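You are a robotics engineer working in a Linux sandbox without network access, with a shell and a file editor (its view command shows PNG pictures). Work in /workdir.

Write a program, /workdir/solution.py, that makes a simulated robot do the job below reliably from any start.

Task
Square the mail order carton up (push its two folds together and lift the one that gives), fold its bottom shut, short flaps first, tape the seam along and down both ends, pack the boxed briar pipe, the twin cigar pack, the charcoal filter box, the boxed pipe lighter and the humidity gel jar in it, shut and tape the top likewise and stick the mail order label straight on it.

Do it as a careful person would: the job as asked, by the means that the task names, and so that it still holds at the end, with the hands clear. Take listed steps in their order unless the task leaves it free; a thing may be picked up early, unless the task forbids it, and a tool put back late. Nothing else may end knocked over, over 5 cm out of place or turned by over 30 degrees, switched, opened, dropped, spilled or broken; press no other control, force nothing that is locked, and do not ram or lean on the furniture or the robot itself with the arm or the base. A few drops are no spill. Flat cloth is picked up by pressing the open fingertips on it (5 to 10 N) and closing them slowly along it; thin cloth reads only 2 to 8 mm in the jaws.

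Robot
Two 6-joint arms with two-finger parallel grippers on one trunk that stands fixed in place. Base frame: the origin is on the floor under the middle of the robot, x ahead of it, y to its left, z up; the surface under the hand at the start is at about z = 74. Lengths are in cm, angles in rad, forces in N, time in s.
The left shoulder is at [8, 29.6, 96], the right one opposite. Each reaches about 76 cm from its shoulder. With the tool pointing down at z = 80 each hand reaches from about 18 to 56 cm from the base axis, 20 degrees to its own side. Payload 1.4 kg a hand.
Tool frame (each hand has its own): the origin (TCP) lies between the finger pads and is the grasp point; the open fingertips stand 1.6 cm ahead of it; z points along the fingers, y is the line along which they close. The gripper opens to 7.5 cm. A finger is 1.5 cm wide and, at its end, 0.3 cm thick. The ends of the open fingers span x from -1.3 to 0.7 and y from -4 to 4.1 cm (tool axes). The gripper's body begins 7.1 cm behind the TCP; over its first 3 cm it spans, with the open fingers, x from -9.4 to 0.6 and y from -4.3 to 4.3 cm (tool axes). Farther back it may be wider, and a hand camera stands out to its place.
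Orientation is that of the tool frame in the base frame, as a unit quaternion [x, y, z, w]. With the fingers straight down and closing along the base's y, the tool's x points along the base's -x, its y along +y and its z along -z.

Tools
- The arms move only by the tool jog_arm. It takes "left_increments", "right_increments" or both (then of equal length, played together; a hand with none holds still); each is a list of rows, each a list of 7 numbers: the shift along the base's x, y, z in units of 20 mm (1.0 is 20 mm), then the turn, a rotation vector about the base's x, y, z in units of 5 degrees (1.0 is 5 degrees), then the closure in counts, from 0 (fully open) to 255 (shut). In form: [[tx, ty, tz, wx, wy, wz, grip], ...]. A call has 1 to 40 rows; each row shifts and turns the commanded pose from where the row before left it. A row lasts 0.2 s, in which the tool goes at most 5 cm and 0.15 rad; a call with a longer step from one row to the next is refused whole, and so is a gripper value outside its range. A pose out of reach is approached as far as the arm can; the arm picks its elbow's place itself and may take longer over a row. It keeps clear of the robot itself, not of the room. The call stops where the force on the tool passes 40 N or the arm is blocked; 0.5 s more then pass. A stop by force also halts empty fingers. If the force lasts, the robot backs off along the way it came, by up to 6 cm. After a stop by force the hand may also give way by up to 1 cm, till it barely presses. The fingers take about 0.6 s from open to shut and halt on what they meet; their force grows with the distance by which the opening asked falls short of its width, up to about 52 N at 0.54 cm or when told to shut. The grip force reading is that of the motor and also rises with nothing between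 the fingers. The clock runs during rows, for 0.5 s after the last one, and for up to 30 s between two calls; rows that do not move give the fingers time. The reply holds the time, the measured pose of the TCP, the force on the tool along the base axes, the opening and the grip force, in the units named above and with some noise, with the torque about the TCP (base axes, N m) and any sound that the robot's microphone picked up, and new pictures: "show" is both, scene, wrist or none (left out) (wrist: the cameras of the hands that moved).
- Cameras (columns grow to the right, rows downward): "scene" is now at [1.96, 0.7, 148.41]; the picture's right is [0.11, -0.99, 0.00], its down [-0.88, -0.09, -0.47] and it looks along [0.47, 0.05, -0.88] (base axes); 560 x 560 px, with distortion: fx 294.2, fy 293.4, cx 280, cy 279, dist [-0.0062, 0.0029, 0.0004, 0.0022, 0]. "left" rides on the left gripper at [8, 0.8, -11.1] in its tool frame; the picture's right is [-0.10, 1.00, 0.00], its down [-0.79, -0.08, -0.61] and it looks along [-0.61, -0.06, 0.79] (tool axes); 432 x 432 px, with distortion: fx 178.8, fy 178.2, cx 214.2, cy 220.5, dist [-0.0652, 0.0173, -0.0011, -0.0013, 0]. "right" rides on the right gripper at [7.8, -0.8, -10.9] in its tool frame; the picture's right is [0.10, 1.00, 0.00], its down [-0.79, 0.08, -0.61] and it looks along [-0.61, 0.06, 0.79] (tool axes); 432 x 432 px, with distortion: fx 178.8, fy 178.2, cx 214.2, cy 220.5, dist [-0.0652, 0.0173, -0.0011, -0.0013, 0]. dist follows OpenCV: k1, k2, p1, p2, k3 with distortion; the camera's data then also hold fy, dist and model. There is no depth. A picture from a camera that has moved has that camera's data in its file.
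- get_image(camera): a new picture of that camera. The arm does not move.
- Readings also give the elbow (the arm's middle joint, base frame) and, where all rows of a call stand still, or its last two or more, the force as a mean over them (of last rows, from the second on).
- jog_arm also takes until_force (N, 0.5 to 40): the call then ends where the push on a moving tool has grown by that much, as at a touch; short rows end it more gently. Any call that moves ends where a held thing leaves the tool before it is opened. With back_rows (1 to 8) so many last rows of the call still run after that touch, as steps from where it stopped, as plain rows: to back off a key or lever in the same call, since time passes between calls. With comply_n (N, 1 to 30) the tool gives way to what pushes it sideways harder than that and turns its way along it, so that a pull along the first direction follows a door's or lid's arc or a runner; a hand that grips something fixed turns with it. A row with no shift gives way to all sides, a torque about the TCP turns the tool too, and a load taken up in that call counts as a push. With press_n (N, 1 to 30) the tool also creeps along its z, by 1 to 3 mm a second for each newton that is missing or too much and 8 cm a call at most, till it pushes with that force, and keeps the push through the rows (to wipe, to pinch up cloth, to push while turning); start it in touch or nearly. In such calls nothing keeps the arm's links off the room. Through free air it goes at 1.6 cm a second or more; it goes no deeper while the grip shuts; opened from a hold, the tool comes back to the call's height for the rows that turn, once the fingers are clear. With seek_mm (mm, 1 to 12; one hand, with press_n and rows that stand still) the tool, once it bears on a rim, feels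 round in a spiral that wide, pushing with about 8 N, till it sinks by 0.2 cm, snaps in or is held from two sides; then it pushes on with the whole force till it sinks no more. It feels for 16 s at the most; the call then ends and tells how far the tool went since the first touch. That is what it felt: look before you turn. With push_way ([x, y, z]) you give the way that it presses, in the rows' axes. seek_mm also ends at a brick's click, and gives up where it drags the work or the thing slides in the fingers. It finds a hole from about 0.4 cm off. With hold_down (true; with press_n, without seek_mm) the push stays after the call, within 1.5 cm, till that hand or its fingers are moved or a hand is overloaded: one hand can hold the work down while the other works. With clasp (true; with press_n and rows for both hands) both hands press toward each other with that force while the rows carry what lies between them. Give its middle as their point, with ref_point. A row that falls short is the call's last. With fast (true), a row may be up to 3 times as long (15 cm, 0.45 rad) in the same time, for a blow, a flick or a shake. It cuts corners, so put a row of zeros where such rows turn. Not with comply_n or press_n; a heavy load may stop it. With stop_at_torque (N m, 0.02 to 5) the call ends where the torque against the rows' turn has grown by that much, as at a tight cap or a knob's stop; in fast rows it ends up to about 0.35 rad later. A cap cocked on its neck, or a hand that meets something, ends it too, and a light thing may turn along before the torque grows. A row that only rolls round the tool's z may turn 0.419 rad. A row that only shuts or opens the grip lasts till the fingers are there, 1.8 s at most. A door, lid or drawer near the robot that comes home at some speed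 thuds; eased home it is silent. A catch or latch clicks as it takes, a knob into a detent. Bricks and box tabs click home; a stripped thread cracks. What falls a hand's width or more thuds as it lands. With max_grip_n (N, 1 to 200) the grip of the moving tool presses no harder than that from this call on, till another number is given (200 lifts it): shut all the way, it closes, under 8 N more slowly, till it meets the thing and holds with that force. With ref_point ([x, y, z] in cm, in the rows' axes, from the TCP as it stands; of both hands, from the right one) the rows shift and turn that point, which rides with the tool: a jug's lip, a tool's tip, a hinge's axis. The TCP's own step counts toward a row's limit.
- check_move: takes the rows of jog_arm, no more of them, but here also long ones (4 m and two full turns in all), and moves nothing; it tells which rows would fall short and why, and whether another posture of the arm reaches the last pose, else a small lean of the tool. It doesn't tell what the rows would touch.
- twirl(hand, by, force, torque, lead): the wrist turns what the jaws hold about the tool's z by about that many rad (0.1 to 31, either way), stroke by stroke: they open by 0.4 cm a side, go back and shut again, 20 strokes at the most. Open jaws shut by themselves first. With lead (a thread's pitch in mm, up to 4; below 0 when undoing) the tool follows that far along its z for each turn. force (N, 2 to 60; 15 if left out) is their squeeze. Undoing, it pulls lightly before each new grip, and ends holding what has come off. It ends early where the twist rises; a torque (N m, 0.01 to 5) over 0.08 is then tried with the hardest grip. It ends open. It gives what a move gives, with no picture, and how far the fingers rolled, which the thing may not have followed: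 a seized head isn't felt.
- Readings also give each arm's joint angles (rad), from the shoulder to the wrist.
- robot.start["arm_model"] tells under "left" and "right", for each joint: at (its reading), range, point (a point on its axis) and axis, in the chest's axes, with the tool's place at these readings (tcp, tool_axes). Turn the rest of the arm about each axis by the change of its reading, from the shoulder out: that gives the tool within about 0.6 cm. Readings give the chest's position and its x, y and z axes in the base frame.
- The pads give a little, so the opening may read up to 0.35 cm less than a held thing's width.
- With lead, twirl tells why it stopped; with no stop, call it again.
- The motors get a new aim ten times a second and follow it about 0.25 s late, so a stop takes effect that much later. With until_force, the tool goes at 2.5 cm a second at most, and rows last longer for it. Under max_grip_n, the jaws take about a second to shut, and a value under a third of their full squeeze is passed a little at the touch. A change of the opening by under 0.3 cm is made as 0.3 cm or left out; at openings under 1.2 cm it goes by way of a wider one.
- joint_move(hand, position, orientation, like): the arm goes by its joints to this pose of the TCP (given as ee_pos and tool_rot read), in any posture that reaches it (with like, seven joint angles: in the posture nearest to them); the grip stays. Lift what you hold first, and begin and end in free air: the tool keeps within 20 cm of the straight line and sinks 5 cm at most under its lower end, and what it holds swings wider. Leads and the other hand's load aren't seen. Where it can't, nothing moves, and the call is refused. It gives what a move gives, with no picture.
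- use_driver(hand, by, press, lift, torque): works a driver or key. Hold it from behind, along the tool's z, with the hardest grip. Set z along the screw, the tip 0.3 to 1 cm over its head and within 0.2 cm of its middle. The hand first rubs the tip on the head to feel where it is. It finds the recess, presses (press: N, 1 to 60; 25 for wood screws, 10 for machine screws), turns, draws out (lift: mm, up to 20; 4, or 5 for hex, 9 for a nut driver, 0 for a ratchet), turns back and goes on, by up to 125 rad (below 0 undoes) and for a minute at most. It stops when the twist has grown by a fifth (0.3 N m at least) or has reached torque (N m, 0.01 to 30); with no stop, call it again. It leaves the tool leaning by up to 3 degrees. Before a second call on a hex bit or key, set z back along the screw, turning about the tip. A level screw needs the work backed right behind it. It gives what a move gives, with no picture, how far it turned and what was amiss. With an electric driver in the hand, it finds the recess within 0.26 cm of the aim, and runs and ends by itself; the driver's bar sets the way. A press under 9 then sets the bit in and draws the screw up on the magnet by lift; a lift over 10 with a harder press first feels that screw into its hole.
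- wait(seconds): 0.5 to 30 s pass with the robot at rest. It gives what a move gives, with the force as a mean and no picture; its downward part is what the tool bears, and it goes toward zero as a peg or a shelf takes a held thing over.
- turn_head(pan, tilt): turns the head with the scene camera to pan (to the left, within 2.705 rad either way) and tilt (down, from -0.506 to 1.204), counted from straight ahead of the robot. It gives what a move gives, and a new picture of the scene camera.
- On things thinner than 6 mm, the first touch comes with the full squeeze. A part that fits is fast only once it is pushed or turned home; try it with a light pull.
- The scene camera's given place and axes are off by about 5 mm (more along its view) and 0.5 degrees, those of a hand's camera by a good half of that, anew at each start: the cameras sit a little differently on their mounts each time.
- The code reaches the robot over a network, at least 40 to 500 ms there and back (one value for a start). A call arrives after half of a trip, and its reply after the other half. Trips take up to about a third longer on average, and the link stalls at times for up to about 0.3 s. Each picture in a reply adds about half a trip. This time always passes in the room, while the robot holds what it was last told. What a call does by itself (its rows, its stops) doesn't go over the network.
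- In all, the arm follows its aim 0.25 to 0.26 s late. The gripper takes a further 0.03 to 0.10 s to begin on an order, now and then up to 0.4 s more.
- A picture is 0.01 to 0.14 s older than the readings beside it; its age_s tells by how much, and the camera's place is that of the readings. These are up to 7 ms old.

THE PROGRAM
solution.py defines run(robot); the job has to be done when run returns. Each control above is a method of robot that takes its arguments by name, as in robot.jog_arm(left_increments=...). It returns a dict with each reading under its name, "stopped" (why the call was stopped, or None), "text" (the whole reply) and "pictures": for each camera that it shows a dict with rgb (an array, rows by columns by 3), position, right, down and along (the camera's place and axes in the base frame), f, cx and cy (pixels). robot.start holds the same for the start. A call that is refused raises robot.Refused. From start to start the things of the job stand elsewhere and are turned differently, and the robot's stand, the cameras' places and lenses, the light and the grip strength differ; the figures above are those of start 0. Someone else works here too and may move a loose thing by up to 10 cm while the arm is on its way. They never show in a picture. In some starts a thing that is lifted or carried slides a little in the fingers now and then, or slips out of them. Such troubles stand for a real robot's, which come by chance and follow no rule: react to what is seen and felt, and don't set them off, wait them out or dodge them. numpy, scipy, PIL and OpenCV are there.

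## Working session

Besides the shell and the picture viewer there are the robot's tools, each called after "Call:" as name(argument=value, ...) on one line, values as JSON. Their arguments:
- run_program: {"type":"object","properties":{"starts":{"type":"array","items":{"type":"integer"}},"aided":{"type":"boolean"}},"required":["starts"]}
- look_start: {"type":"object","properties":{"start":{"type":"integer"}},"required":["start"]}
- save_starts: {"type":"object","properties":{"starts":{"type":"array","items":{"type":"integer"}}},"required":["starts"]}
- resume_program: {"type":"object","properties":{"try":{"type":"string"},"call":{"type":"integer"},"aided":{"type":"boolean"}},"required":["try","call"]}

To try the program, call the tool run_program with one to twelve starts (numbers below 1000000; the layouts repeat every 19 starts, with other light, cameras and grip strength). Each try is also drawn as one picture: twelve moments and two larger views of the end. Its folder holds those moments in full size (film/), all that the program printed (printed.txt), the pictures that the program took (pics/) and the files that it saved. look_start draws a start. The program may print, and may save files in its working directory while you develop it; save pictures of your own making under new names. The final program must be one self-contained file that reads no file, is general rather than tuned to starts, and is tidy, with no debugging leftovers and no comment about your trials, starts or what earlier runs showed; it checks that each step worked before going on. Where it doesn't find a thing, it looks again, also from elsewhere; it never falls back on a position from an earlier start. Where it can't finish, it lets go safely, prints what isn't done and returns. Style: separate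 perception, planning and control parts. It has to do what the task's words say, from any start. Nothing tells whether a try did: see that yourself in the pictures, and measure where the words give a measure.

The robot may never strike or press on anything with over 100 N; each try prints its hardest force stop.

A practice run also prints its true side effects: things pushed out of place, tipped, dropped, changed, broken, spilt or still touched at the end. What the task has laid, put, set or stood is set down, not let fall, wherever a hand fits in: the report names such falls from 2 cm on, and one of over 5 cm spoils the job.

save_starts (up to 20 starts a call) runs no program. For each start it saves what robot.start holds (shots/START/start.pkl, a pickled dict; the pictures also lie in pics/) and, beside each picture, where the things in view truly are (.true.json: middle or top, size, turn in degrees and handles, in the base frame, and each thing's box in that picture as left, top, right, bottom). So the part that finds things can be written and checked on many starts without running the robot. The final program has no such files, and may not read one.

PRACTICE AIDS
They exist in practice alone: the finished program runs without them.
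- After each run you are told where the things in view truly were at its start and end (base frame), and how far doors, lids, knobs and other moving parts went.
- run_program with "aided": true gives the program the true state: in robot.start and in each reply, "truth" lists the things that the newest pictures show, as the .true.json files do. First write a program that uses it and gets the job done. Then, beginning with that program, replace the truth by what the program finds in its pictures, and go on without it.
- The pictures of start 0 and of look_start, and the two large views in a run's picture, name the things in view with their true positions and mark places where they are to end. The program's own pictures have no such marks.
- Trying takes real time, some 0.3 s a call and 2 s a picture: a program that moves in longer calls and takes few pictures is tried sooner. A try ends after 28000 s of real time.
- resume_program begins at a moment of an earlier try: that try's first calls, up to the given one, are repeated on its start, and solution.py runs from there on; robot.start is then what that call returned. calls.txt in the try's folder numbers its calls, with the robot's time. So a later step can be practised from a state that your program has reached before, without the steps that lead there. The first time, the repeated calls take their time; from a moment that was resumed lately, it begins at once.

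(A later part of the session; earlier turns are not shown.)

View /workdir/v/a.png

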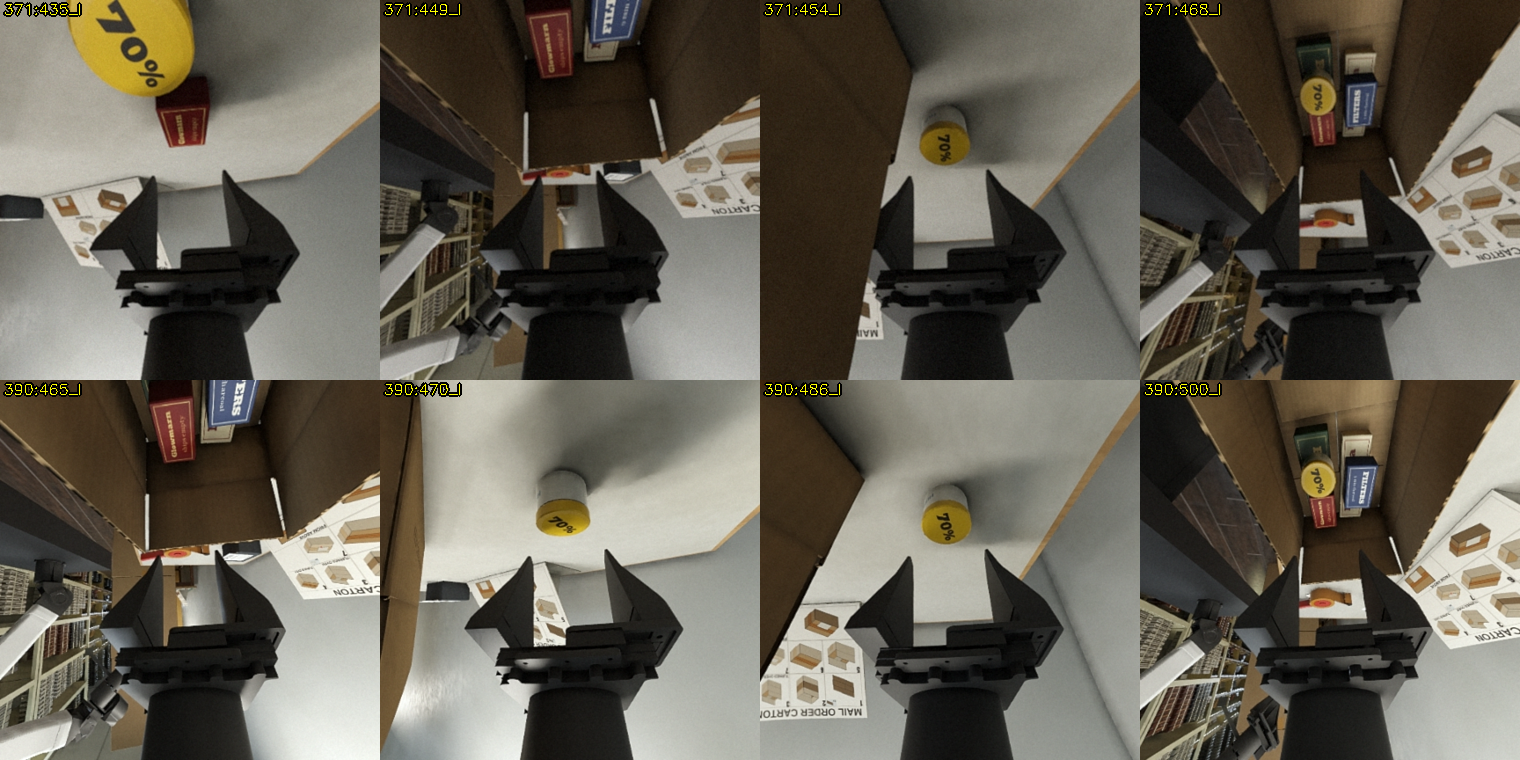

